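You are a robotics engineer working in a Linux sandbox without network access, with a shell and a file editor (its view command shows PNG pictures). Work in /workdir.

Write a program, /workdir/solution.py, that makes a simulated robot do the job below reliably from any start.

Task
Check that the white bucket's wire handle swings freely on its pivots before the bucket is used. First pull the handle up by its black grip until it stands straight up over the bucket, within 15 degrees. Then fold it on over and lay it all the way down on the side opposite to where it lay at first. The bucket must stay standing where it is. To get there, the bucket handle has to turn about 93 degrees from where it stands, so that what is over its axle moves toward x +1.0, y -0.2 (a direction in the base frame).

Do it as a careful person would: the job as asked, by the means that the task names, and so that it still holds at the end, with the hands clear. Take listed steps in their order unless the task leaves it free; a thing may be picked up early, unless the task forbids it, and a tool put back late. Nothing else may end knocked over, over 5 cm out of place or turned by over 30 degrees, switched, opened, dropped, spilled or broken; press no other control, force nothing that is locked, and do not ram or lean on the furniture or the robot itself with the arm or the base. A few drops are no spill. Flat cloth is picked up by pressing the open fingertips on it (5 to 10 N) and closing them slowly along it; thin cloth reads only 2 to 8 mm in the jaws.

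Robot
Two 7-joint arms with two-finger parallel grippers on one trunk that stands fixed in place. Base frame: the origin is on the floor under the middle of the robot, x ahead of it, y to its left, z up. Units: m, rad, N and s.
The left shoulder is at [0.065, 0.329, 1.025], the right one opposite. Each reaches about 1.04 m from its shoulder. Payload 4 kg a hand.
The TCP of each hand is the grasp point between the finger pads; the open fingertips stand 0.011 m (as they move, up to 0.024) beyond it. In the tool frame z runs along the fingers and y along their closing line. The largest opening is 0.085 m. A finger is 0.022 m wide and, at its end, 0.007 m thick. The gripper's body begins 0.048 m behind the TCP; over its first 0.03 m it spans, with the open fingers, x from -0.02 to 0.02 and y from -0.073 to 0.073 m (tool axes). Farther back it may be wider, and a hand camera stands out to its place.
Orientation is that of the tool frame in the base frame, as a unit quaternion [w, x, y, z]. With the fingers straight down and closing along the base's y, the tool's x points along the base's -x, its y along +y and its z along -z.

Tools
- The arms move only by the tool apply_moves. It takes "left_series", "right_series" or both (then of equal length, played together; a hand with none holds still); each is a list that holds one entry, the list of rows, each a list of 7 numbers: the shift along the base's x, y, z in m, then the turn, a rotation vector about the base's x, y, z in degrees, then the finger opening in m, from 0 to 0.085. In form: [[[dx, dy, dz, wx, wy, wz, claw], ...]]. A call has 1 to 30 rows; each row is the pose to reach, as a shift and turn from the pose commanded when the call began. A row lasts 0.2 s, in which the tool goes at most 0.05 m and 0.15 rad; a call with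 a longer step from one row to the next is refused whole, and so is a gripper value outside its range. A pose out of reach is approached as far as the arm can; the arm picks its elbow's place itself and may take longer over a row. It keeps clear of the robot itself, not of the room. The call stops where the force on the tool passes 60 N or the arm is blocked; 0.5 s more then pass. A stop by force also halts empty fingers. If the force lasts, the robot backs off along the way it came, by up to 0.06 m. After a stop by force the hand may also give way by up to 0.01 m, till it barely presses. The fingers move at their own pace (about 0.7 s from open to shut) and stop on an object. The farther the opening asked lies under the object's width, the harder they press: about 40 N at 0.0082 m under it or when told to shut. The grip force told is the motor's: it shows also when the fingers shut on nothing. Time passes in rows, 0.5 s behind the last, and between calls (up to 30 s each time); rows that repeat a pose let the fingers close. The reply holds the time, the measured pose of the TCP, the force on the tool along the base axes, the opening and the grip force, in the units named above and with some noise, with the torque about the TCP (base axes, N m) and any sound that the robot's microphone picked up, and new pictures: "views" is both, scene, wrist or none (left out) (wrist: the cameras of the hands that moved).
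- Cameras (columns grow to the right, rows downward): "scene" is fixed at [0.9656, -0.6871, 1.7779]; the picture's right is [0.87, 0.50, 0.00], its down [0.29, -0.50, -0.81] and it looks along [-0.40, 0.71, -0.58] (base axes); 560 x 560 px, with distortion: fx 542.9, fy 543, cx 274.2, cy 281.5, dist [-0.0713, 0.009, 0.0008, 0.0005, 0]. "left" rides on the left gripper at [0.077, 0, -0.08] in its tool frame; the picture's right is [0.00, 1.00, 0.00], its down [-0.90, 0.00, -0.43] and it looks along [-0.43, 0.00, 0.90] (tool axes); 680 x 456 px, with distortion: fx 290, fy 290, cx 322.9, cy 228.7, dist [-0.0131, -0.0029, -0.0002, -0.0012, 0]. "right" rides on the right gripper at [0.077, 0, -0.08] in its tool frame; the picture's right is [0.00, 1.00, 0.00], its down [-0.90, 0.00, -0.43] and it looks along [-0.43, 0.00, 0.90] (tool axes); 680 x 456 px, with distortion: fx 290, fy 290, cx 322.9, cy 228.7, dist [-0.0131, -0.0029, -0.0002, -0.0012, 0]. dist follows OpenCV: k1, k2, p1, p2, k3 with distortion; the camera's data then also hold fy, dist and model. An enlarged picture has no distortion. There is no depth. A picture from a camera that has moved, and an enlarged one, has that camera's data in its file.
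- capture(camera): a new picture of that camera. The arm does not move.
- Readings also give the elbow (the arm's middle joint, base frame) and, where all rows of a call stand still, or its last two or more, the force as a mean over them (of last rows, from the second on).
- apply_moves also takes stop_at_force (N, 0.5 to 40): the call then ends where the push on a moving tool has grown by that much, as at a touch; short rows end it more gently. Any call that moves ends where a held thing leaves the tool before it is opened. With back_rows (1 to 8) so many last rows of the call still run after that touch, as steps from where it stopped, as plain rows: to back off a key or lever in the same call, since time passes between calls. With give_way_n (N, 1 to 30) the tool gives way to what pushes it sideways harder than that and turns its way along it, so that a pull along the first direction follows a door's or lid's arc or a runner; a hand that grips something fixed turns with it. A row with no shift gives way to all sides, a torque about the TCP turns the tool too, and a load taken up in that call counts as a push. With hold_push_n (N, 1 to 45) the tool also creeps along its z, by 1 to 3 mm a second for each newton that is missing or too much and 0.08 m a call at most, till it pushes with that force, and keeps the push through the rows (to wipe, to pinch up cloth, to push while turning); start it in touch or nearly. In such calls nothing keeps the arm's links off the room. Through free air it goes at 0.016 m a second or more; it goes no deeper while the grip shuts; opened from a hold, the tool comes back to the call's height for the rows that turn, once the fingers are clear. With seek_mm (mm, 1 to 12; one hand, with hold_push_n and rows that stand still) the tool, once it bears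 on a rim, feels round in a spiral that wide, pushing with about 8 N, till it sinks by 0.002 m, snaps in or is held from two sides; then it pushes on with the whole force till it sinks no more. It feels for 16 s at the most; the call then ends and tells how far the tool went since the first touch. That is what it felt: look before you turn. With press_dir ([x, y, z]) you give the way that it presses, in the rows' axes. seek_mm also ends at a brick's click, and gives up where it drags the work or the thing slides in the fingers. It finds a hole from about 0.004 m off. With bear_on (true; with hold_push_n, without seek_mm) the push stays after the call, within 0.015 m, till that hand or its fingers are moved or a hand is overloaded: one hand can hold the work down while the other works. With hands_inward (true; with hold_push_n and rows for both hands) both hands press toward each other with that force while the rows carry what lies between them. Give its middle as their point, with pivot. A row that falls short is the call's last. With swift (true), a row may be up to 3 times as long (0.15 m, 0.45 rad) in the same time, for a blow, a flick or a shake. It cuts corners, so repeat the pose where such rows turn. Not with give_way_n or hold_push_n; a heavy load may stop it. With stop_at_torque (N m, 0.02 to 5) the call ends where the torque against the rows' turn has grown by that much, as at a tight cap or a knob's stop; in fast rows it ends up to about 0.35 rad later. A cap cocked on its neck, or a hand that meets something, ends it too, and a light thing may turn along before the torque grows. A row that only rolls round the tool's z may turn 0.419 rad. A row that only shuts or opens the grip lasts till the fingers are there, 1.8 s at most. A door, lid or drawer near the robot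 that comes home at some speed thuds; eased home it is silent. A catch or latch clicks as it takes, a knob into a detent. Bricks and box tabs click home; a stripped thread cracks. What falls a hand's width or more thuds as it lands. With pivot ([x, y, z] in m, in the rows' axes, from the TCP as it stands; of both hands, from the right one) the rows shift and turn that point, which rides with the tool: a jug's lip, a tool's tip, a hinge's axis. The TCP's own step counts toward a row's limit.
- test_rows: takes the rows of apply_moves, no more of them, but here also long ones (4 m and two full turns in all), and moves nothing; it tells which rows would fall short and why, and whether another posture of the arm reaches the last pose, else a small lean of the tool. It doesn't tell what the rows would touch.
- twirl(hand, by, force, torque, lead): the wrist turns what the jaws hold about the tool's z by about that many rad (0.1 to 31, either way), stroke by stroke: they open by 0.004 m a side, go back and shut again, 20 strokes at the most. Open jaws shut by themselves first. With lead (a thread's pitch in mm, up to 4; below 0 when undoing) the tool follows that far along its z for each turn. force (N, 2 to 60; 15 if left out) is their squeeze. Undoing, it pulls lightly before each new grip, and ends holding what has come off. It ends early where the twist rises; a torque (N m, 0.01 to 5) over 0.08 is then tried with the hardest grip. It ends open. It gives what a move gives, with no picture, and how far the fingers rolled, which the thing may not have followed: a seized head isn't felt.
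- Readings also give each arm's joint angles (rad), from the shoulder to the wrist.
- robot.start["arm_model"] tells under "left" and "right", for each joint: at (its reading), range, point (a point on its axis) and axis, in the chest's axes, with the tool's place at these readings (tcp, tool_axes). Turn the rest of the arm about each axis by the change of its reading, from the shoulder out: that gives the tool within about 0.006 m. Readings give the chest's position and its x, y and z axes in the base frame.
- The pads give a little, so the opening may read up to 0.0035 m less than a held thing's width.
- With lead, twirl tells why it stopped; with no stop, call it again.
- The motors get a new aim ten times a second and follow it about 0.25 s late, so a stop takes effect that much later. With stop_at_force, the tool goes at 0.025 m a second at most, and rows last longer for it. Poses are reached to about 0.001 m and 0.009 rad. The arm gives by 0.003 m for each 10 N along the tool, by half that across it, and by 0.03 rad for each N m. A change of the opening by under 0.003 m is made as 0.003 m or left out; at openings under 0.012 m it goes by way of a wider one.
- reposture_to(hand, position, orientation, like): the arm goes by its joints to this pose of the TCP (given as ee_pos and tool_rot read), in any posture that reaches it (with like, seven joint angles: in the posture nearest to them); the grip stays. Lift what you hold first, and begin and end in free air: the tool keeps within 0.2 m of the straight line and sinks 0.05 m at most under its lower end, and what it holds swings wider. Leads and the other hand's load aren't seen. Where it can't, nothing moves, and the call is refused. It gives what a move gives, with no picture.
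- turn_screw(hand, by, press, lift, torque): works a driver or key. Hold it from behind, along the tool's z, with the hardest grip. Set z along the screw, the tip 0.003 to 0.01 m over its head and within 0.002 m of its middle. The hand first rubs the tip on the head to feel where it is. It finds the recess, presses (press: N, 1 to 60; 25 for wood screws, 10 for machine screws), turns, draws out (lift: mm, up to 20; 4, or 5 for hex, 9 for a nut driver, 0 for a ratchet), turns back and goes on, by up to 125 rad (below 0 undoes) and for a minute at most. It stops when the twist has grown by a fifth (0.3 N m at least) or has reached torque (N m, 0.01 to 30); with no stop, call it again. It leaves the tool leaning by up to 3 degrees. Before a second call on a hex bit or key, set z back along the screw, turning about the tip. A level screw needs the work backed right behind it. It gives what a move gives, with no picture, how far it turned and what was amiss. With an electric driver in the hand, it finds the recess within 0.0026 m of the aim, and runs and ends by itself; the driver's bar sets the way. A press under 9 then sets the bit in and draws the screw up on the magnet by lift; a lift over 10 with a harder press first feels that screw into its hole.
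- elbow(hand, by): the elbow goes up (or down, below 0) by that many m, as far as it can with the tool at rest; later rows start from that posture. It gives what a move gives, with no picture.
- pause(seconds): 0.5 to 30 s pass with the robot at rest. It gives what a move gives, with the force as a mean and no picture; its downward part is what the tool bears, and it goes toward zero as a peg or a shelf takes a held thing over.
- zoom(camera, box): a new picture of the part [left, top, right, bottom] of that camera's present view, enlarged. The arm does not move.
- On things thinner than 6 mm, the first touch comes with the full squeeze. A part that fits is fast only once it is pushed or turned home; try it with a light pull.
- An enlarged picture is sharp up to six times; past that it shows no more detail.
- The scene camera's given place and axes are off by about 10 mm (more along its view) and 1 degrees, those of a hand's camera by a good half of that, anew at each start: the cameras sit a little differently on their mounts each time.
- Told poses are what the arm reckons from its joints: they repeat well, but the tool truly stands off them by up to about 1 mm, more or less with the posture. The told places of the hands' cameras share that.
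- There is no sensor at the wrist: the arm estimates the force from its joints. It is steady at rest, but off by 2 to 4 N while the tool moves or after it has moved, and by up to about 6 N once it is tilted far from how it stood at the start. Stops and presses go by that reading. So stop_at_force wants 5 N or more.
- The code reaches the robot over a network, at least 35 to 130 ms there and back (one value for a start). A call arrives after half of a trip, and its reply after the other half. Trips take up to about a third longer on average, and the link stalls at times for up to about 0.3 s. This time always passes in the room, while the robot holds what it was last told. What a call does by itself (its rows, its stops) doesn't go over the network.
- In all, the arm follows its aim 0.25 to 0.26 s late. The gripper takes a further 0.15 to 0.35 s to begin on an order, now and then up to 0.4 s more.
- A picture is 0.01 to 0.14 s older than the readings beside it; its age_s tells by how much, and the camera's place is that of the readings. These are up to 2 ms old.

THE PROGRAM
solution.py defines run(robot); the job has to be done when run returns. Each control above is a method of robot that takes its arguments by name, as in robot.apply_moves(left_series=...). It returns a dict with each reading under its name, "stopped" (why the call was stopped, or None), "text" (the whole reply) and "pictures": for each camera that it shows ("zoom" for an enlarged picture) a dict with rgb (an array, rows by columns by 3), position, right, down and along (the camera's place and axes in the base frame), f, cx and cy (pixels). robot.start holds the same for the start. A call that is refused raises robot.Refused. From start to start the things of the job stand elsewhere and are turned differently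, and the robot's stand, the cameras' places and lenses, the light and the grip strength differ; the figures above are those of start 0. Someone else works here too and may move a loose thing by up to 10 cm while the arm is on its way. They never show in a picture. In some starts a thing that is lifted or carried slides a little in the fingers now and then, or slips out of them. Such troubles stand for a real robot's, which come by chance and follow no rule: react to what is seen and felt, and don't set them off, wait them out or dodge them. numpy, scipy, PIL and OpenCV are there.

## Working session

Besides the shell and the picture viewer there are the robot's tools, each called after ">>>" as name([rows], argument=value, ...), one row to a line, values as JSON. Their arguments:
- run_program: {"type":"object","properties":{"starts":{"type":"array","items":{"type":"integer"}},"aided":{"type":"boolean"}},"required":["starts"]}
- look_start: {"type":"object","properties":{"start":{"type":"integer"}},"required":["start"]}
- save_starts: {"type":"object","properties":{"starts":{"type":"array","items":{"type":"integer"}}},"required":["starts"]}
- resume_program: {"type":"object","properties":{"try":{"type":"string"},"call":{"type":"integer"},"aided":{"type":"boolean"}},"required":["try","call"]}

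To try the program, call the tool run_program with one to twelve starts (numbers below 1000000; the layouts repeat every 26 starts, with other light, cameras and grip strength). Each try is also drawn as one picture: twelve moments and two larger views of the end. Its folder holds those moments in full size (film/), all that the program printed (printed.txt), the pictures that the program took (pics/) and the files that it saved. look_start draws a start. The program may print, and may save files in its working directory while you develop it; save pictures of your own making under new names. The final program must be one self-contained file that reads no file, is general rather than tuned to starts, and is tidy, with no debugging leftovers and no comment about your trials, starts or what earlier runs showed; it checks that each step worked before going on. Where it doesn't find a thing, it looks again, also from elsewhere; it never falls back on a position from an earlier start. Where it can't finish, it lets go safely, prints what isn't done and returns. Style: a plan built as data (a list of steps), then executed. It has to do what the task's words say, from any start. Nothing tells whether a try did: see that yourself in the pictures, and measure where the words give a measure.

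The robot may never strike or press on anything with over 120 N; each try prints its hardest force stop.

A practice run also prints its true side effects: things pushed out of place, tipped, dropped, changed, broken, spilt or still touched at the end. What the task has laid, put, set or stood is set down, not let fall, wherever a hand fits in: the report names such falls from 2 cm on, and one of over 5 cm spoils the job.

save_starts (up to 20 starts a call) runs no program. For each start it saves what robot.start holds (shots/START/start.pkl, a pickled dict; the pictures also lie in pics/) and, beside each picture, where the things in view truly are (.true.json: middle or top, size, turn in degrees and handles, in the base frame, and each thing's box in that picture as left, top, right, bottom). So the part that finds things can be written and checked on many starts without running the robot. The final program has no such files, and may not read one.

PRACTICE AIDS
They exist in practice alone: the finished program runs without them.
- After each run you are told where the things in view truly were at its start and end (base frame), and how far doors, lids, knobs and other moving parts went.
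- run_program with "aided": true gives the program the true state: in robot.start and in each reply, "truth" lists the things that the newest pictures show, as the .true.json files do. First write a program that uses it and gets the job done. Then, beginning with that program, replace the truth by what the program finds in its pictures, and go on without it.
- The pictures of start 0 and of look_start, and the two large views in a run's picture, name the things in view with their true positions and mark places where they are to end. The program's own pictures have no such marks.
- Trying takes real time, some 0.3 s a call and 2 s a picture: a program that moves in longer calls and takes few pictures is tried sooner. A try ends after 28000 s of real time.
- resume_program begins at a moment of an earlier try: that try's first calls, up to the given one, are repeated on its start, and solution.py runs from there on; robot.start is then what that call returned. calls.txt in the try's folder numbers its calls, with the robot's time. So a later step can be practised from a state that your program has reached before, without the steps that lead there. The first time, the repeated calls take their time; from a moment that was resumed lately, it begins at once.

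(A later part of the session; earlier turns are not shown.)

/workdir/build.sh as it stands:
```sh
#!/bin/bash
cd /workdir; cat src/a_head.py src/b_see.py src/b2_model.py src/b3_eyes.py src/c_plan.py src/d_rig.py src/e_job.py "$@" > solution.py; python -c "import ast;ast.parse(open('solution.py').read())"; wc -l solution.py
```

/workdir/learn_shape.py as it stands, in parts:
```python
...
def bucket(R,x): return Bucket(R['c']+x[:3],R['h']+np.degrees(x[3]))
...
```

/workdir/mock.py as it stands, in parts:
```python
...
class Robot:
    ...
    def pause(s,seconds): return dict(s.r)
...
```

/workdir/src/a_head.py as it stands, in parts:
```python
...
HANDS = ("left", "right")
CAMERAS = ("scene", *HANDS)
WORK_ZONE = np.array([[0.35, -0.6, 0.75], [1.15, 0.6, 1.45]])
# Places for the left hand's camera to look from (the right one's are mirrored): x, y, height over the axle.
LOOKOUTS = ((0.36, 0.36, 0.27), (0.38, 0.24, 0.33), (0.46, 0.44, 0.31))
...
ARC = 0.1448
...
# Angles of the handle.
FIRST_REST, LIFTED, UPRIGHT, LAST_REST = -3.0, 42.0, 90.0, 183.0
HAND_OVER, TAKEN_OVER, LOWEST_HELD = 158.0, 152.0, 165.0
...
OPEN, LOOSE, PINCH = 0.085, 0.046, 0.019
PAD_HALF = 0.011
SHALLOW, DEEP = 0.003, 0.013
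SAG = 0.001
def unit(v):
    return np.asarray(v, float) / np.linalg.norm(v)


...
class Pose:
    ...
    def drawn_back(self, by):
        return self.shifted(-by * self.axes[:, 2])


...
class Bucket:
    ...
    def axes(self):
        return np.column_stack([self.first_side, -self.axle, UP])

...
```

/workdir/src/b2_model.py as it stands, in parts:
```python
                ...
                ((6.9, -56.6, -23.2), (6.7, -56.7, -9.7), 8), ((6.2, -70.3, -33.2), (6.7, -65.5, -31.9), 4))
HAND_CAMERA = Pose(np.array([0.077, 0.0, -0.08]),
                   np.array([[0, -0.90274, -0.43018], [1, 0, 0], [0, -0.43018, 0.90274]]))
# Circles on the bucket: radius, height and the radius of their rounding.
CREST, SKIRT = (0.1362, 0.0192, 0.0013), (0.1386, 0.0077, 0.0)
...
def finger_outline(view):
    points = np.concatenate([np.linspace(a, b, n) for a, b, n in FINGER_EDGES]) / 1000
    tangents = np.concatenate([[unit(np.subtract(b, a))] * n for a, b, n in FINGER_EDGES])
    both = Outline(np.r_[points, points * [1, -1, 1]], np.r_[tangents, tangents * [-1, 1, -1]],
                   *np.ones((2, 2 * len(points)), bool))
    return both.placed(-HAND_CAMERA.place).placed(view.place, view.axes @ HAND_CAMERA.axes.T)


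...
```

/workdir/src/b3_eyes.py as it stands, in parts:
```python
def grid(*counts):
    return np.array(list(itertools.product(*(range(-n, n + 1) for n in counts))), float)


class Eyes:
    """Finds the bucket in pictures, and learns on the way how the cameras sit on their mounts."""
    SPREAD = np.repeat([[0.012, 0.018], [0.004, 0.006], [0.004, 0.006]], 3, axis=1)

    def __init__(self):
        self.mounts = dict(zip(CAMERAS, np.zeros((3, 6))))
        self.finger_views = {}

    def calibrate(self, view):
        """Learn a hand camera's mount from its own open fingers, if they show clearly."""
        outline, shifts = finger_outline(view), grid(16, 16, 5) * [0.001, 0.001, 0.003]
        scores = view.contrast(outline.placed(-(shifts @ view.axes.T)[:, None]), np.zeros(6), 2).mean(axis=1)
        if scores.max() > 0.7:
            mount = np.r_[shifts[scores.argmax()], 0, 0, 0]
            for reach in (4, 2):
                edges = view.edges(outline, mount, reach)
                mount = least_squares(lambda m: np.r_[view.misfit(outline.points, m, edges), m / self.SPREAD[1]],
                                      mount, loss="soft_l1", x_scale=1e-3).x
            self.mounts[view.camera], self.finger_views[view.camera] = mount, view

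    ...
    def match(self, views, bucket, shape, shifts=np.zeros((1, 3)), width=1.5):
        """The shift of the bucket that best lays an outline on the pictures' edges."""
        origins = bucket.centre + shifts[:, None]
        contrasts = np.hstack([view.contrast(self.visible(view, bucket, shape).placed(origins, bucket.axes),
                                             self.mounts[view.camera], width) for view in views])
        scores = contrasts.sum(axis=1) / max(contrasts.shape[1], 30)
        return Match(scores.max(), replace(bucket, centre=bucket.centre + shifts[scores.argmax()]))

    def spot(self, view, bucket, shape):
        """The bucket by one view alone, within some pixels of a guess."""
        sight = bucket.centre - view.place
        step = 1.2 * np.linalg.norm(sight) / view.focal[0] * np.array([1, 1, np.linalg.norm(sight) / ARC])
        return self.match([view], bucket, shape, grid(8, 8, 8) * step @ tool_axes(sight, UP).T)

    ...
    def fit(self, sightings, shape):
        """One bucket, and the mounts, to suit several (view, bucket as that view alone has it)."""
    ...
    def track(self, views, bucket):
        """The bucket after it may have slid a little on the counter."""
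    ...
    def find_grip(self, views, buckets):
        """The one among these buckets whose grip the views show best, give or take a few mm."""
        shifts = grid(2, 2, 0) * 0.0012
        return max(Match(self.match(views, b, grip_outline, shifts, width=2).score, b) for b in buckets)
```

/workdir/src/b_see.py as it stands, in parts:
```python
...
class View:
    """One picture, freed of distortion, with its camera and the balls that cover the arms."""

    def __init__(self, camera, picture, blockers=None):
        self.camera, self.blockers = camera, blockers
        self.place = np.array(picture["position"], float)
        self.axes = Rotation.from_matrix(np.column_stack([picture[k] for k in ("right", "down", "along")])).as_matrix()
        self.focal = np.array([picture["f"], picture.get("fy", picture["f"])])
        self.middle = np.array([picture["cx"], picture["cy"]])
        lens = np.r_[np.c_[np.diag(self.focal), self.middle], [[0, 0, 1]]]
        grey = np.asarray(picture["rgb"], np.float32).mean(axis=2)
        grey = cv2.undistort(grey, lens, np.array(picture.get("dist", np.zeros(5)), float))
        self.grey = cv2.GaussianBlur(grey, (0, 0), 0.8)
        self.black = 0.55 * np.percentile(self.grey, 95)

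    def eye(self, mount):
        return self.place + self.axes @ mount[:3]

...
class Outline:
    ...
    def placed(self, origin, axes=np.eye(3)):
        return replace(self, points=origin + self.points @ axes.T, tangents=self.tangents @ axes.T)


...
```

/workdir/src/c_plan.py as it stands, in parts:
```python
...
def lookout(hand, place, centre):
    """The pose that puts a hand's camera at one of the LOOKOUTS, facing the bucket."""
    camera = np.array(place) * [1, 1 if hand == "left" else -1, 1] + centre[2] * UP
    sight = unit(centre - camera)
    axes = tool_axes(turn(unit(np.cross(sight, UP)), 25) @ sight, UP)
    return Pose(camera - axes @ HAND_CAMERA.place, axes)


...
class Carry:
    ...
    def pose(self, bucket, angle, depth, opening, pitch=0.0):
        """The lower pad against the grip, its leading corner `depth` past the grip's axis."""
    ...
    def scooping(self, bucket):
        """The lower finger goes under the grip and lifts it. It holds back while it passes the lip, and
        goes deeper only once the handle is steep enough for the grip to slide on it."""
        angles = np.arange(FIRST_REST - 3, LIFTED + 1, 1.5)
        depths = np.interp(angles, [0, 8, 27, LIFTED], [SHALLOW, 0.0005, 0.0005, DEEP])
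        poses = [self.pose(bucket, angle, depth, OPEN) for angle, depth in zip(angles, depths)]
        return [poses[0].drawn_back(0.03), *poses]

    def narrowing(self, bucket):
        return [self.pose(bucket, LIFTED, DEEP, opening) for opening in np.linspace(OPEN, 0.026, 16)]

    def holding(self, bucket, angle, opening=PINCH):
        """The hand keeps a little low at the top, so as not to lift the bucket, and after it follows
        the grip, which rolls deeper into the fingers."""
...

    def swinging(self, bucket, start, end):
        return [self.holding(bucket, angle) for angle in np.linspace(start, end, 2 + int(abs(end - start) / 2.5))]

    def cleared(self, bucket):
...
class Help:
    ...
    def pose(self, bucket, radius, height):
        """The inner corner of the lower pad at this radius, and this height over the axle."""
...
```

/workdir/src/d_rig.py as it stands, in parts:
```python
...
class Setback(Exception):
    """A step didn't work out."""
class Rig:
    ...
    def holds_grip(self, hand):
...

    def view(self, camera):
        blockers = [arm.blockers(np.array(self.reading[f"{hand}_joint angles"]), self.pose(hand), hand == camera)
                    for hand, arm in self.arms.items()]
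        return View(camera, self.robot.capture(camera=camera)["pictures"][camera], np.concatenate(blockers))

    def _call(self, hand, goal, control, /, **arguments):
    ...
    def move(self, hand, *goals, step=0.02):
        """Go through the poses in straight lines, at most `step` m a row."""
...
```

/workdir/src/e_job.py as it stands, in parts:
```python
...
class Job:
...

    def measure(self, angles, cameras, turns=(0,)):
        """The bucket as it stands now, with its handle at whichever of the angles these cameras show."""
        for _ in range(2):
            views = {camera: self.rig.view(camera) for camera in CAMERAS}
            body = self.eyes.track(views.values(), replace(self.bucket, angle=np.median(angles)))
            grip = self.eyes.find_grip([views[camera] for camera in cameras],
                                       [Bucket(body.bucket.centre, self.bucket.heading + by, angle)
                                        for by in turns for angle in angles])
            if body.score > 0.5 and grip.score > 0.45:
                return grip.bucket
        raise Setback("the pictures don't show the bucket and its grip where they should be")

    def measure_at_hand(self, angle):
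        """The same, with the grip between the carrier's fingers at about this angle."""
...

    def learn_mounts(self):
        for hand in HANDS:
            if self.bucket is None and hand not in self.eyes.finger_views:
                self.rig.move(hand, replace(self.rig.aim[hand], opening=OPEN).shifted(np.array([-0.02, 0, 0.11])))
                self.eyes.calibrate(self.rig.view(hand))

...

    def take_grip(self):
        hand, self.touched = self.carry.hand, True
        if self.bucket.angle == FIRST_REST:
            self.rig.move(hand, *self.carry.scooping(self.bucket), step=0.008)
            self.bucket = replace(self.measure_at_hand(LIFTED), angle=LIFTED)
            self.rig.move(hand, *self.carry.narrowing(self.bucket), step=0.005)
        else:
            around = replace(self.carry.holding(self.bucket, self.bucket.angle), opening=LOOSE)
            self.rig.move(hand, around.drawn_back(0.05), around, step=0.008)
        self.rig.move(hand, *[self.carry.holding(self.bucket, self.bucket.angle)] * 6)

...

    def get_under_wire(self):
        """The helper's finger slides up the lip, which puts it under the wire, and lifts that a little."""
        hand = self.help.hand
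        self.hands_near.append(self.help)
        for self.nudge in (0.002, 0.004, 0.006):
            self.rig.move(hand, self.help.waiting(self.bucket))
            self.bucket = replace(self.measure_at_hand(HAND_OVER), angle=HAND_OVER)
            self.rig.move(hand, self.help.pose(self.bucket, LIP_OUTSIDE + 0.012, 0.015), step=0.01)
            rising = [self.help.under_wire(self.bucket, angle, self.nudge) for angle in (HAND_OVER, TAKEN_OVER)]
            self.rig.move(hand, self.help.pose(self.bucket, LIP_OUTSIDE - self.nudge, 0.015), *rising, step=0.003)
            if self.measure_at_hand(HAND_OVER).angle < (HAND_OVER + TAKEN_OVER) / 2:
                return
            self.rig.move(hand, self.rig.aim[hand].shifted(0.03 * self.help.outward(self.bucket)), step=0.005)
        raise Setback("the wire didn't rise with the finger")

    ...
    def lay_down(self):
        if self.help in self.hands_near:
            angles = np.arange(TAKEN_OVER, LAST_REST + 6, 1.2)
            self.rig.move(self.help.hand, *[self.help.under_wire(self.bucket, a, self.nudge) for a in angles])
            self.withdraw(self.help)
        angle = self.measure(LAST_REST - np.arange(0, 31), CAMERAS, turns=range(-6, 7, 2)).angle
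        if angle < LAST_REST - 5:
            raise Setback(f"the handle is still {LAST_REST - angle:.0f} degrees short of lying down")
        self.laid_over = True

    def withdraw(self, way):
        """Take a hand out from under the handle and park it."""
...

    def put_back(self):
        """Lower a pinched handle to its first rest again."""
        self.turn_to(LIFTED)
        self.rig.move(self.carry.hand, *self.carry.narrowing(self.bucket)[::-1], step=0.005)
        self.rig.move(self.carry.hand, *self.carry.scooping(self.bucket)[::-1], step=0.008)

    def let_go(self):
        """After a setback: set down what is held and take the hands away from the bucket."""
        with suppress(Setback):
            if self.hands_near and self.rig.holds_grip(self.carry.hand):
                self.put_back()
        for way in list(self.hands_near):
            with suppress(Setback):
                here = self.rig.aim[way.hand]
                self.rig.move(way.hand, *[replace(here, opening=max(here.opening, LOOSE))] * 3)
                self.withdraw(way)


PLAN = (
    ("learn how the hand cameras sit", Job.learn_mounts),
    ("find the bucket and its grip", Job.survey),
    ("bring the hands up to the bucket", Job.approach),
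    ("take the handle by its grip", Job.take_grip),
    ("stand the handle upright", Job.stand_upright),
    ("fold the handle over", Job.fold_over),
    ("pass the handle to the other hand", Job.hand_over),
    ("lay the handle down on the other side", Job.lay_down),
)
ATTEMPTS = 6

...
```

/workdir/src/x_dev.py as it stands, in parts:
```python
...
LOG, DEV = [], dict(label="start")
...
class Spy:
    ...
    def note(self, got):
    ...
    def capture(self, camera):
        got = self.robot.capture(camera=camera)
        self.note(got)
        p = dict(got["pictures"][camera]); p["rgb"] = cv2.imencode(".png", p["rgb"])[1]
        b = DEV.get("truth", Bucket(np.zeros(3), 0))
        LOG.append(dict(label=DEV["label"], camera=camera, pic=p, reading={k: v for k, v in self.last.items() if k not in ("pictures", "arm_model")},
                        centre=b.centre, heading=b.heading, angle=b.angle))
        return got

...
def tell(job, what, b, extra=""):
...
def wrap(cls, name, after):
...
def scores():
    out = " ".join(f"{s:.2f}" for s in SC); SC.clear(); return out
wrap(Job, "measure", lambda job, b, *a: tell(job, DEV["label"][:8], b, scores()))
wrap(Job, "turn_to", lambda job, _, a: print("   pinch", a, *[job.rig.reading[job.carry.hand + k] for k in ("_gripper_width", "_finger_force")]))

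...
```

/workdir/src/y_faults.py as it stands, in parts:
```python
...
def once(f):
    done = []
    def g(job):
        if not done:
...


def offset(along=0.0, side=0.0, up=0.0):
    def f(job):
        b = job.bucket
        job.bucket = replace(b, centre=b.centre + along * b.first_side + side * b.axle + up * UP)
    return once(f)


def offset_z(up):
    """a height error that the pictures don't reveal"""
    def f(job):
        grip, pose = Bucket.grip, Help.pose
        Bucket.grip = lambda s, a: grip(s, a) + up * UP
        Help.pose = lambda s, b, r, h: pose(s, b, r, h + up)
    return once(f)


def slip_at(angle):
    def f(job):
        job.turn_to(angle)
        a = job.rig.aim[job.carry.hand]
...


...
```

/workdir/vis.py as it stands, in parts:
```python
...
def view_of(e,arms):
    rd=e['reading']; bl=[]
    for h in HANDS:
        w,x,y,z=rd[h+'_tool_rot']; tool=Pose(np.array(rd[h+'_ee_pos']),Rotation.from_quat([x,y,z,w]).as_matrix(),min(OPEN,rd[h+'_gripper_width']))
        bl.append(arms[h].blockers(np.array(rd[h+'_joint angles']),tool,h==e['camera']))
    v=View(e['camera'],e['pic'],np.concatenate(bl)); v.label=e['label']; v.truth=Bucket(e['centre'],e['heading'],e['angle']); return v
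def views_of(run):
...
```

>>> run_program(starts=[3,17], aided=true)

```text
start 3: the program ran to its end; ended at 125 s after 51 calls; force stops 0; side effects: none; picture: runs/022_start3/film.png
truly, at the start (base frame, m): bucket handle middle [0.541, 0.152, 1.138], turned to 93.0 degrees (shut 93.0, open -93.0); bucket middle [0.662, 0.098, 1.032], turned -114.0 degrees
truly, at the end (base frame, m): bucket handle middle [0.782, 0.039, 1.138], turned to -93.0 degrees (shut 93.0, open -93.0); bucket middle [0.663, 0.099, 1.032], turned -116.0 degrees
truly, parts that move: bucket handle turns from 93 (shut) to -93 (open) degrees: 93 at the start, -93 to 93 on the way, -93 at the end; vibrating plate slides from -2 (shut) to 5 (open) mm: 0 at the start, 0 to 0 on the way, 0 at the end; vibrator switch turns from 0 (shut) to 50 (open) degrees: -0 at the start, -0 to -0 on the way, -0 at the end; vibration dial turns from 0 (shut) to 120 (open) degrees: 0 at the start, 0 to 0 on the way, 0 at the end
   left read-aim [-0.1  0.3 -0.2] cam-aim [ 0.8 -0.7 -0.5] rot cam-aim [-0.7 -0.8 -1.9]
   right read-aim [-0.6  0.1  0.5] cam-aim [ 1.3 -0.3  1.2] rot cam-aim [-1.7 -1.6 -1. ]
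   left read-aim [-0.4 -0.1 -0.4] cam-aim [ 0.5 -1.  -0.3] rot cam-aim [-5.1  2.   1. ]
   right read-aim [-0.5 -0.  -0.2] cam-aim [1.3 0.1 0.1] rot cam-aim [ 0.  -2.7  1. ]
survey   t33 err 2.4 1.7 0.2 h0.4 a -3/-3.0 moved 0 0 0 tilt 0 0.92 0.91 0.89 0.89 0.96
   left read-aim [ 0.1  0.1 -0.3] cam-aim [ 0.7 -0.8 -0.4] rot cam-aim [-2.6  2.4  2. ]
   right read-aim [-0.2  0.4  0. ] cam-aim [1.7 0.5 0.8] rot cam-aim [-0.1 -4.7  1.4]
   left read-aim [-0.2  0.3 -0.1] cam-aim [ 0.6 -0.3 -0.1] rot cam-aim [-3.9  1.7  4.3]
   left read-aim [ 0.2  0.  -0. ] cam-aim [ 1.  -0.6 -0.1] rot cam-aim [-2.5  1.1 -2.9]
approach t63 err 1.2 0.7 -1.1 h0.4 a -3/-3.0 moved 0 0 0 tilt 0  ['left', -42, 26, 1] ['right', -1, 48, 35]
   left read-aim [ 0.1 -0.4 -0.2] cam-aim [ 0.7 -0.9 -0.1] rot cam-aim [-1.6  2.7 -2.1]
   right read-aim [-0.1  0.3  0. ] cam-aim [1.8 0.4 0.8] rot cam-aim [-0.1 -4.8  1.4]
take_gri t72 err 1.2 1.1 -1.1 h0.1 a 42/41.9 moved 0 0 0 tilt 0 0.85 0.71
   pinch 90.0 0.0208 4.1
   left read-aim [-0.3  0.6 -0.3] cam-aim [ 0.1 -0.2 -0.1] rot cam-aim [-1.3 -8.1 -1.2]
   right read-aim [-0.1  0.4  0. ] cam-aim [1.9 0.5 0.7] rot cam-aim [-0.1 -4.6  1.5]
stand_up t84 err 0.8 1.9 -2.1 h0.1 a 92/90.8 moved -4 3 1 tilt 0 0.77 0.60
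   STOP stopped in row 14 (left hand): the held thing left the tool; the comma
   pinch 158.0 0.0198 2.6
   left read-aim [-0.3 -0.1 -0.3] cam-aim [ 0.5 -0.9 -0. ] rot cam-aim [-1.7 -1.8 -0.8]
   right read-aim [ 0.3  0.  -0.4] cam-aim [1.9 0.  0.1] rot cam-aim [-0.1 -4.1  2.1]
hand_ove t98 err 0.9 1.8 -1.1 h0.6 a 158/158.2 moved 2 -4 0 tilt 0 0.78 0.93
   left read-aim [-0.3 -0.1 -0.1] cam-aim [ 0.6 -0.9  0. ] rot cam-aim [-2.2 -1.8 -0.5]
   right read-aim [ 0.2 -0.4 -0.1] cam-aim [ 1.9 -0.   0.5] rot cam-aim [-0.9 -5.1  2.5]
hand_ove t105 err 0.3 1.2 -1.1 h1.9 a 154/154.1 moved 2 0 0 tilt 0 0.73 0.92
   left read-aim [ 0.7  0.  -1. ] cam-aim [ 1.2 -0.8 -0.9] rot cam-aim [-3.5 -3.5  0.8]
   right read-aim [-0.8 -0.2  0.7] cam-aim [0.9 0.  1.2] rot cam-aim [-0.8 -5.   2.1]
lay_down t125 err 1.2 0.2 -1.1 h0.7 a 182/183.0 moved 1 1 0 tilt 0 0.89 0.77
The handle lies on the other side.

start 17: the program ran to its end; ended at 127 s after 50 calls; force stops 0; side effects: none; picture: runs/022_start17/film.png
truly, at the start (base frame, m): bucket handle middle [0.674, 0.158, 1.138], turned to 93.0 degrees (shut 93.0, open -93.0); bucket middle [0.696, 0.027, 1.032], turned -170.0 degrees
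truly, at the end (base frame, m): bucket handle middle [0.72, -0.102, 1.138], turned to -93.0 degrees (shut 93.0, open -93.0); bucket middle [0.701, 0.029, 1.032], turned -172.0 degrees
truly, parts that move: bucket handle turns from 93 (shut) to -93 (open) degrees: 93 at the start, -93 to 93 on the way, -93 at the end; vibrating plate slides from -2 (shut) to 5 (open) mm: 0 at the start, 0 to 0 on the way, 0 at the end; vibrator switch turns from 0 (shut) to 50 (open) degrees: -0 at the start, -0 to -0 on the way, -0 at the end
   left read-aim [-0.6  0.6  0.5] cam-aim [0.2 1.7 0.1] rot cam-aim [ 1.6 -1.5 -0.3]
   right read-aim [-0.5 -0.4  0.2] cam-aim [-0.3  1.5  0.8] rot cam-aim [-0.2 -0.  -0.3]
   left read-aim [-0.1 -0.2  0.1] cam-aim [ 0.6  0.5 -0.2] rot cam-aim [4.3 0.5 3.1]
   right read-aim [ 0.4  0.3 -0.1] cam-aim [0.1 2.  0.5] rot cam-aim [1.4 3.7 2.3]
survey   t36 err -0.3 1.5 0.6 h0.1 a -3/-3.0 moved 0 0 0 tilt 0 0.88 0.88 0.90 0.89 1.00
   left read-aim [-0.5  0.3 -0.2] cam-aim [ 0.2  0.8 -0.6] rot cam-aim [ 2.7 -0.5 -0.7]
   right read-aim [0.1 0.3 0.2] cam-aim [0.  2.1 0.8] rot cam-aim [ 0.4 -0.4 -2.8]
   left read-aim [-0.2 -0.2 -0.5] cam-aim [ 0.1  0.6 -0.7] rot cam-aim [ 1.7 -1.   1.8]
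   left read-aim [ 0.2 -0.1 -0. ] cam-aim [ 0.8  0.8 -0. ] rot cam-aim [ 1.4 -1.   3.6]
approach t62 err -0.3 1.2 0.1 h-0.2 a -3/-3.0 moved 0 0 0 tilt 0  ['left', 15, 26, 1] ['right', -1, 48, 35]
   left read-aim [-0.4  0.4 -0. ] cam-aim [0.  0.7 0. ] rot cam-aim [3.4 2.8 4.4]
   right read-aim [0.1 0.3 0.2] cam-aim [0.  2.1 0.8] rot cam-aim [ 0.4 -0.3 -2.8]
take_gri t72 err -0.3 1.4 0.1 h-0.2 a 42/42.0 moved 0 0 0 tilt 0 0.84 0.85
   pinch 90.0 0.0203 3.4
   left read-aim [ 0.2  0.4 -0.1] cam-aim [ 0.9  1.2 -0.1] rot cam-aim [-5.4 -1.3  2.9]
   right read-aim [0.1 0.4 0.2] cam-aim [0.  2.1 0.8] rot cam-aim [ 0.4 -0.4 -2.8]
stand_up t84 err -0.9 1.9 0.1 h-0.2 a 91/89.8 moved 0 3 0 tilt 0 0.84 0.73
   pinch 158.0 0.0203 3.2
   left read-aim [-0.3 -0.1  0.4] cam-aim [0.2 0.6 0.2] rot cam-aim [-2.5  0.1  2.6]
   right read-aim [-0.6  1.   0.2] cam-aim [-0.7  2.5  0.8] rot cam-aim [ 0.4 -0.2  2.1]
hand_ove t99 err 0.5 1.0 0.1 h-0.4 a 159/158.5 moved 1 -1 0 tilt 0 0.80 0.97
   left read-aim [-0.3 -0.2  0.4] cam-aim [0.2 0.5 0.2] rot cam-aim [-2.6  0.1  2.6]
   right read-aim [-0.5 -0.6  0. ] cam-aim [-0.5  1.2  0.6] rot cam-aim [-0.4 -0.6  1.8]
hand_ove t106 err -0.4 1.8 0.1 h0.9 a 152/152.8 moved 5 1 0 tilt 0 0.85 0.97
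   left read-aim [ 0.  -0.1  0.4] cam-aim [0.9 0.7 0.2] rot cam-aim [0.4 0.6 1.4]
   right read-aim [-0.7  0.3  0.6] cam-aim [-0.5  1.8  1. ] rot cam-aim [ 0.3 -0.5  1.9]
lay_down t126 err 0.2 1.5 0.1 h-1.0 a 183/183.0 moved 5 2 0 tilt 0 0.82 0.87
The handle lies on the other side.
```

```bash
cd /workdir && cp -r src src_v3 && python - <<'EOF'
import re
def sub(path, old, new):
    s = open(path).read(); assert s.count(old) == 1, (path, old, s.count(old)); open(path, 'w').write(s.replace(old, new))

sub('src/b_see.py', '''    """One picture, freed of distortion, with its camera and the balls that cover the arms."""

    def __init__(self, camera, picture, blockers=None):
        self.camera, self.blockers = camera, blockers
        self.place = np.array(picture["position"], float)
''', '''    """One picture, freed of distortion, with its camera and the balls that cover the arms.

    A hand's camera is placed from its `tool`, so that what it finds suits the poses given to that arm.
    """

    def __init__(self, camera, picture, blockers, tool=None):
        self.camera, self.blockers, self.tool = camera, blockers, tool
        self.place = tool.place + tool.axes @ HAND_CAMERA if tool else np.array(picture["position"], float)
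''')
sub('src/b_see.py', '''        self.axes = Rotation.from_matrix(np.column_stack([picture[k] for k in ("right", "down", "along")])).as_matrix()
''', '''        self.axes = np.column_stack([unit(picture[name]) for name in ("right", "down", "along")])
''')
sub('src/b2_model.py', '''HAND_CAMERA = Pose(np.array([0.077, 0.0, -0.08]),
                   np.array([[0, -0.90274, -0.43018], [1, 0, 0], [0, -0.43018, 0.90274]]))
''', '')
sub('src/a_head.py', '''CAMERAS = ("scene", *HANDS)
''', '''CAMERAS = ("scene", *HANDS)
HAND_CAMERA = np.array([0.077, 0.0, -0.08])
''')
sub('src/b2_model.py', '''    return both.placed(-HAND_CAMERA.place).placed(view.place, view.axes @ HAND_CAMERA.axes.T)
''', '''    return both.placed(view.tool.place, view.tool.axes)
''')
sub('src/c_plan.py', 'axes @ HAND_CAMERA.place, axes)', 'axes @ HAND_CAMERA, axes)')
sub('src/b3_eyes.py', '''    SPREAD = np.repeat([[0.012, 0.018], [0.004, 0.006], [0.004, 0.006]], 3, axis=1)
''', '''    SPREAD = np.array([[0.012, 0.012, 0.016, 0.018, 0.018, 0.018]] + 2 * [[0.004, 0.004, 0.007, 0.007, 0.007, 0.007]])
''')
sub('src/b3_eyes.py', 'grid(16, 16, 5) * [0.001, 0.001, 0.003]', 'grid(16, 16, 9) * [0.001, 0.001, 0.0025]')
sub('src/d_rig.py', '''        blockers = [arm.blockers(np.array(self.reading[f"{hand}_joint angles"]), self.pose(hand), hand == camera)
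                    for hand, arm in self.arms.items()]
        return View(camera, self.robot.capture(camera=camera)["pictures"][camera], np.concatenate(blockers))
''', '''        self.reading = self.robot.capture(camera=camera)
        blockers = [arm.blockers(np.array(self.reading[f"{hand}_joint angles"]), self.pose(hand), hand == camera)
                    for hand, arm in self.arms.items()]
        return View(camera, self.reading["pictures"][camera], np.concatenate(blockers),
                    self.pose(camera) if camera in HANDS else None)
''')
sub('vis.py', "v=View(e['camera'],e['pic'],np.concatenate(bl));", "v=View(e['camera'],e['pic'],np.concatenate(bl),tools.get(e['camera']));")
sub('vis.py', "rd=e['reading']; bl=[]", "rd=e['reading']; bl=[]; tools={}")
sub('vis.py', "        bl.append(arms[h]", "        tools[h]=tool; bl.append(arms[h]")
sub('src/x_dev.py', '''        got = self.robot.capture(camera=camera)
        self.note(got)
''', '''        self.last = got = self.robot.capture(camera=camera)
        self.note(got)
''')
EOF
cat > refit_all.py <<'EOF'
exec(open('vis.py').read())
from multiprocessing import Pool
def one(r):
    V=views_of(r); eyes=Eyes(); T=V[0].truth
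    def err(b): return np.r_[1000*(b.centre-T.centre),(b.heading-T.heading+180)%360-180]
    for v in V[:2]: eyes.calibrate(v)
    look=[v for v in V if v.label=='survey'][1:4]
    b=eyes.fit([(v,eyes.spot(v,T,rough_outline).bucket) for v in look],rough_outline); b=replace(b,heading=T.heading); b=eyes.fit([(v,b) for v in look],whole_outline); e0=err(b)
    ap=[v for v in V if v.label=='approach'][:4]; worst=1
    for g in (ap[:2],ap[2:3],ap[3:]):
        b=eyes.fit([(u,b) for u in look]+[(v,eyes.spot(v,b,whole_outline).bucket) for v in g],whole_outline); look+=g
        worst=min(worst,*[eyes.match([v],b,whole_outline,width=2).score for v in g])
    return r,len(eyes.finger_views),e0,err(b),round(float(worst),2)
rs=[r for r in sorted(sum([glob.glob(f'runs/{p}_*') for p in sys.argv[1:]],[])) if r!='runs/021_start5']
with Pool(2) as p: R=p.map(one,rs)
for x in R: print(*x)
print('rms',np.sqrt(np.mean(np.array([x[3] for x in R])**2,axis=0)))
EOF
OMP_NUM_THREADS=1 python refit_all.py 020 021 018
```

```text
runs/018_start14 2 [ 2.03 -0.34 -1.15  0.07] [-0.59 -0.38 -0.14 -0.13] 0.79
runs/018_start15 2 [ 1.24  0.19  0.33 -0.34] [-0.13 -0.76  1.06 -0.31] 0.79
runs/018_start18 2 [0.26 2.22 0.4  0.35] [-0.27  0.58 -0.05  0.14] 0.86
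runs/018_start19 2 [-0.22  0.3  -0.77 -0.16] [-0.6   0.36 -0.6  -0.26] 0.88
runs/018_start20 2 [-0.38 -0.   -0.22 -0.12] [-0.72 -0.76 -0.19 -0.09] 0.75
runs/018_start23 2 [-0.46  1.45  0.41  0.06] [-0.92 -0.01  0.3  -0.08] 0.79
runs/018_start3 2 [ 1.07  1.35 -0.25  0.38] [ 0.12  0.29 -0.98  0.21] 0.71
runs/018_start7 2 [-0.03  0.79  0.33 -0.16] [-0.81 -0.13  0.2   0.15] 0.85
runs/020_start0 2 [ 2.04  0.39 -0.43 -0.23] [-0.32 -0.23 -0.91 -0.23] 0.76
runs/020_start14 2 [ 2.36 -0.21 -1.13  0.14] [-0.46 -0.48 -0.27 -0.18] 0.77
runs/020_start15 2 [ 1.12 -0.06  0.39 -0.41] [-0.24 -0.88  1.03 -0.34] 0.78
runs/020_start18 2 [-0.5   1.85  0.46  0.26] [-0.48  0.56 -0.09  0.15] 0.86
runs/020_start19 2 [-0.25  1.15 -0.27 -0.02] [-0.3   0.65 -0.29 -0.17] 0.86
runs/020_start2 2 [ 0.17  0.76  0.31 -0.14] [-0.13 -0.45 -0.11  0.1 ] 0.84
runs/020_start3 2 [ 1.42  1.77 -0.29  0.46] [ 0.27  0.29 -1.04  0.18] 0.68
runs/020_start4 2 [-1.94 -0.07  0.56 -0.21] [-0.08 -1.02  0.24 -0.18] 0.71
runs/021_start11 2 [-0.13  0.47  1.32 -0.09] [-0.22 -0.83  0.47 -0.41] 0.69
runs/021_start12 2 [-0.64  1.81  0.23 -0.34] [-1.41  0.82  1.1  -0.59] 0.75
runs/021_start16 2 [-0.18  2.24  0.04  0.23] [-0.71  0.47  0.03  0.35] 0.76
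runs/021_start21 2 [ 0.18  0.76 -0.04  0.24] [-0.25 -0.02  0.03  0.29] 0.74
runs/021_start22 2 [-0.22  2.4   0.89  0.01] [ 0.59  1.43  1.31 -0.42] 0.77
runs/021_start24 2 [-0.02 -0.15  0.36 -0.26] [-1.14 -0.53 -0.18 -0.55] 0.81
runs/021_start25 2 [-1.44  1.94  0.33 -0.2 ] [-0.11  0.64 -0.07 -0.29] 0.79
runs/021_start6 2 [-0.2   1.59  0.4  -0.17] [-0.21  0.85 -0.4  -0.3 ] 0.81
runs/021_start8 2 [ 0.05  2.24  0.2  -0.14] [-0.73  0.06 -0.43 -0.13] 0.84
runs/021_start9 2 [-0.65  1.42  0.78  0.28] [-0.58  0.22  0.09 -0.02] 0.71
rms [0.58 0.62 0.6  0.28]
```

```bash
cd /workdir && python - <<'EOF'
def sub(path, old, new):
    s = open(path).read(); assert s.count(old) == 1, (path, old, s.count(old)); open(path, 'w').write(s.replace(old, new))
J='src/e_job.py'; P='src/c_plan.py'
s=open(J).read()
a=s.index('    def measure(self, angles'); b=s.index('    def learn_mounts')
s=s[:a]+'''    def locate(self):
        """The bucket as it stands now, and the views that show it."""
        for _ in range(2):
            views = [self.rig.view(camera) for camera in CAMERAS]
            body = self.eyes.track(views, self.bucket)
            if body.score > 0.5:
                return body.bucket, views
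        raise Setback("the pictures don't show the bucket standing where it should")

    def measure(self, angles, cameras, turns=(0,)):
        """Whichever of the handle's angles these cameras show; the bucket may have turned a little."""
        for _ in range(2):
            body, views = self.locate()
            grip = self.eyes.find_grip([view for view in views if view.camera in cameras],
                                       [Bucket(body.centre, body.heading + by, a) for by in turns for a in angles])
            if grip.score > 0.45:
                return grip.bucket.angle
        raise Setback("the pictures don't show the grip where it should be")

'''+s[b:]
a=s.index('    def take_grip(self)'); b=s.index('    def get_under_wire')
s=s[:a]+'''    def scoop(self):
        """Lift the lying grip on one finger till there is room for both around it."""
        way = self.carry.scooping(self.bucket)
        self.rig.move(self.carry.hand, way[0].drawn_back(0.03), way[0], step=0.008)
        if np.linalg.norm(self.locate()[0].centre - self.bucket.centre) > 0.004:
            raise Setback("the bucket has moved")
        self.rig.move(self.carry.hand, *way[1:], step=0.008)
        self.bucket = replace(self.bucket, angle=LIFTED)
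        self.bucket, _ = self.locate()
        self.rig.move(self.carry.hand, *self.carry.narrowing(self.bucket), step=0.005)

    def take_grip(self):
        self.touched = True
        if self.bucket.angle == FIRST_REST:
            self.scoop()
        else:
            around = replace(self.carry.holding(self.bucket, self.bucket.angle), opening=LOOSE)
            self.rig.move(self.carry.hand, around.drawn_back(0.05), around, step=0.008)
        self.rig.move(self.carry.hand, *[self.carry.holding(self.bucket, self.bucket.angle)] * 6)

    def turn_to(self, angle):
        self.rig.move(self.carry.hand, *self.carry.swinging(self.bucket, self.bucket.angle, angle))
        self.bucket = replace(self.bucket, angle=angle)

    def stand_upright(self):
        """The grip is where the fingers hold it; the pictures tell whether the bucket is right under it."""
        for _ in range(3):
            self.turn_to(UPRIGHT)
            grip = self.bucket.grip(UPRIGHT)
            self.bucket, _ = self.locate()
            lean = abs(np.degrees((grip - self.bucket.centre) @ self.bucket.first_side / ARC))
            if lean <= 5:
                self.rig.robot.pause(seconds=1.5)
                self.stood_upright = True
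                return
        raise Setback(f"the handle leans by {lean:.0f} degrees")

    def fold_over(self):
        self.turn_to(HAND_OVER)

    def loosen(self):
        """Open the carrier's fingers a little, leaving the grip lying on the lower one."""
        openings = [*np.arange(0.023, LOOSE, 0.004), LOOSE, LOOSE, LOOSE]
        self.rig.move(self.carry.hand, *[self.carry.holding(self.bucket, self.bucket.angle, o) for o in openings])

'''+s[b:]
a=s.index('    def put_back(self)'); b=s.index('PLAN = (')
s=s[:a]+'''    def put_back(self):
        """Lower whatever the carrier may still bear, the way it came up. Drawn straight out from under a
        steep handle, the finger would drag the bucket along."""
        here = self.rig.aim[self.carry.hand]
        off, angle = min((np.linalg.norm(self.carry.holding(self.bucket, a, here.opening).place - here.place), a)
                         for a in np.arange(FIRST_REST, LOWEST_HELD))
        if off > 0.025 or angle < SLIDES_OFF:
            return
        self.bucket = replace(self.bucket, angle=angle)
        if self.rig.holds_grip(self.carry.hand):
            self.turn_to(LIFTED)
        if here.opening < LOOSE:
            self.loosen()
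        if self.bucket.angle < UPRIGHT - 5:
            self.rig.move(self.carry.hand, *self.carry.lowering(self.bucket, max(here.opening, LOOSE)), step=0.005)

    def let_go(self):
        """After a setback: set down what is held and take the hands away from the bucket."""
        if self.carry in self.hands_near:
            with suppress(Setback):
                self.put_back()
        for way in list(self.hands_near):
            with suppress(Setback):
                here = self.rig.aim[way.hand]
                self.rig.move(way.hand, replace(here, opening=max(here.opening, LOOSE)))
                self.withdraw(way)


'''+s[b:]
open(J,'w').write(s)
sub(J,'''            self.bucket = replace(self.measure_at_hand(HAND_OVER), angle=HAND_OVER)
''','''            self.bucket, _ = self.locate()
''')
sub(J,'''            if self.measure_at_hand(HAND_OVER).angle < (HAND_OVER + TAKEN_OVER) / 2:
''','''            if self.measure(HAND_OVER + np.arange(-12, 10, 0.5), [self.carry.hand]) < (HAND_OVER + TAKEN_OVER) / 2:
''')
sub(J,'''        angle = self.measure(LAST_REST - np.arange(0, 31), CAMERAS, turns=range(-6, 7, 2)).angle
''','''        self.bucket = replace(self.bucket, angle=LAST_REST)
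        angle = self.measure(LAST_REST - np.arange(0, 31), CAMERAS, turns=range(-6, 7, 2))
''')
sub(P,'''        poses = [self.pose(bucket, angle, depth, OPEN) for angle, depth in zip(angles, depths)]
        return [poses[0].drawn_back(0.03), *poses]
''','''        return [self.pose(bucket, angle, depth, OPEN) for angle, depth in zip(angles, depths)]
''')
sub(P,'[SHALLOW, 0.0005, 0.0005, DEEP]','[SHALLOW, BARELY, BARELY, DEEP]')
sub(P,'''    def swinging(self, bucket, start, end):
        return [self.holding(bucket, angle) for angle in np.linspace(start, end, 2 + int(abs(end - start) / 2.5))]
''','''    def swinging(self, bucket, start, end, opening=PINCH):
        return [self.holding(bucket, a, opening) for a in np.linspace(start, end, 2 + int(abs(end - start) / 2.5))]

    def lowering(self, bucket, opening):
        """Back down with the grip on one finger, ending just above where it would lie had it slipped off."""
        return [*self.swinging(bucket, bucket.angle, SLIDES_OFF, opening),
                *(self.pose(bucket, angle, BARELY, opening) for angle in (SLIDES_OFF, 10))]
''')
H='src/a_head.py'
sub(H,'FIRST_REST, LIFTED, UPRIGHT, LAST_REST = -3.0, 42.0, 90.0, 183.0','FIRST_REST, SLIDES_OFF, LIFTED, UPRIGHT, LAST_REST = -3.0, 20.0, 42.0, 90.0, 183.0')
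sub(H,'SHALLOW, DEEP = 0.003, 0.013','BARELY, SHALLOW, DEEP = 0.0005, 0.003, 0.013')
D='src/x_dev.py'
sub(D,'''wrap(Job, "measure", lambda job, b, *a: tell(job, DEV["label"][:8], b, scores()))
''','''wrap(Job, "locate", lambda job, b, *a: tell(job, DEV["label"][:8], b[0], scores()))
wrap(Job, "measure", lambda job, b, *a: print("   angle", b, scores()))
''')
sub('src/y_faults.py','''    def f(job):
        job.turn_to(angle)
        a = job.rig.aim[job.carry.hand]
        job.rig.move(job.carry.hand, *[replace(a, opening=0.03)] * 4, replace(a, opening=0.03).drawn_back(0.04), *[a.drawn_back(0.04)] * 5, step=0.01)
    return once(f)
''','''    def f(job):
        job.turn_to(angle)
        a = job.rig.aim[job.carry.hand]
        wide = replace(a, opening=0.085)
        job.rig.move(job.carry.hand, *[wide] * 8)
        job.rig.move(job.carry.hand, *[a] * 8)
        job.turn_to(90 if angle < 90 else 158)
    return once(f)


def loose_at(angle):
    """the pinch is reported lost although the grip is still between the fingers"""
    def f(job):
        job.turn_to(angle)
        job.rig.move(job.carry.hand, *[job.carry.holding(job.bucket, angle, 0.025)] * 4)
        raise Setback("(injected loose)")
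    return once(f)
''')
EOF
cat > src/z1.py <<'EOF'


def FAULTS(i):
    return {8: ("approach off in 30", dict(approach=offset(along=-0.03))),
            6: ("approach off in 8", dict(approach=offset(along=-0.008))),
            9: ("slip 60", dict(take_grip=slip_at(60))),
            11: ("loose 65", dict(take_grip=loose_at(65))),
            3: ("fail pinched", dict(take_grip=once(fail))),
            22: ("fail upright", dict(stand_upright=once(fail))),
            24: ("fail folded", dict(fold_over=once(fail))),
            19: ("fail upright", dict(stand_upright=once(fail))),
            13: ("none", {}), 10: ("none", {}),
            }[i]
EOF
./build.sh src/x_dev.py src/y_faults.py src/z1.py
```

```text
1148 solution.py
```

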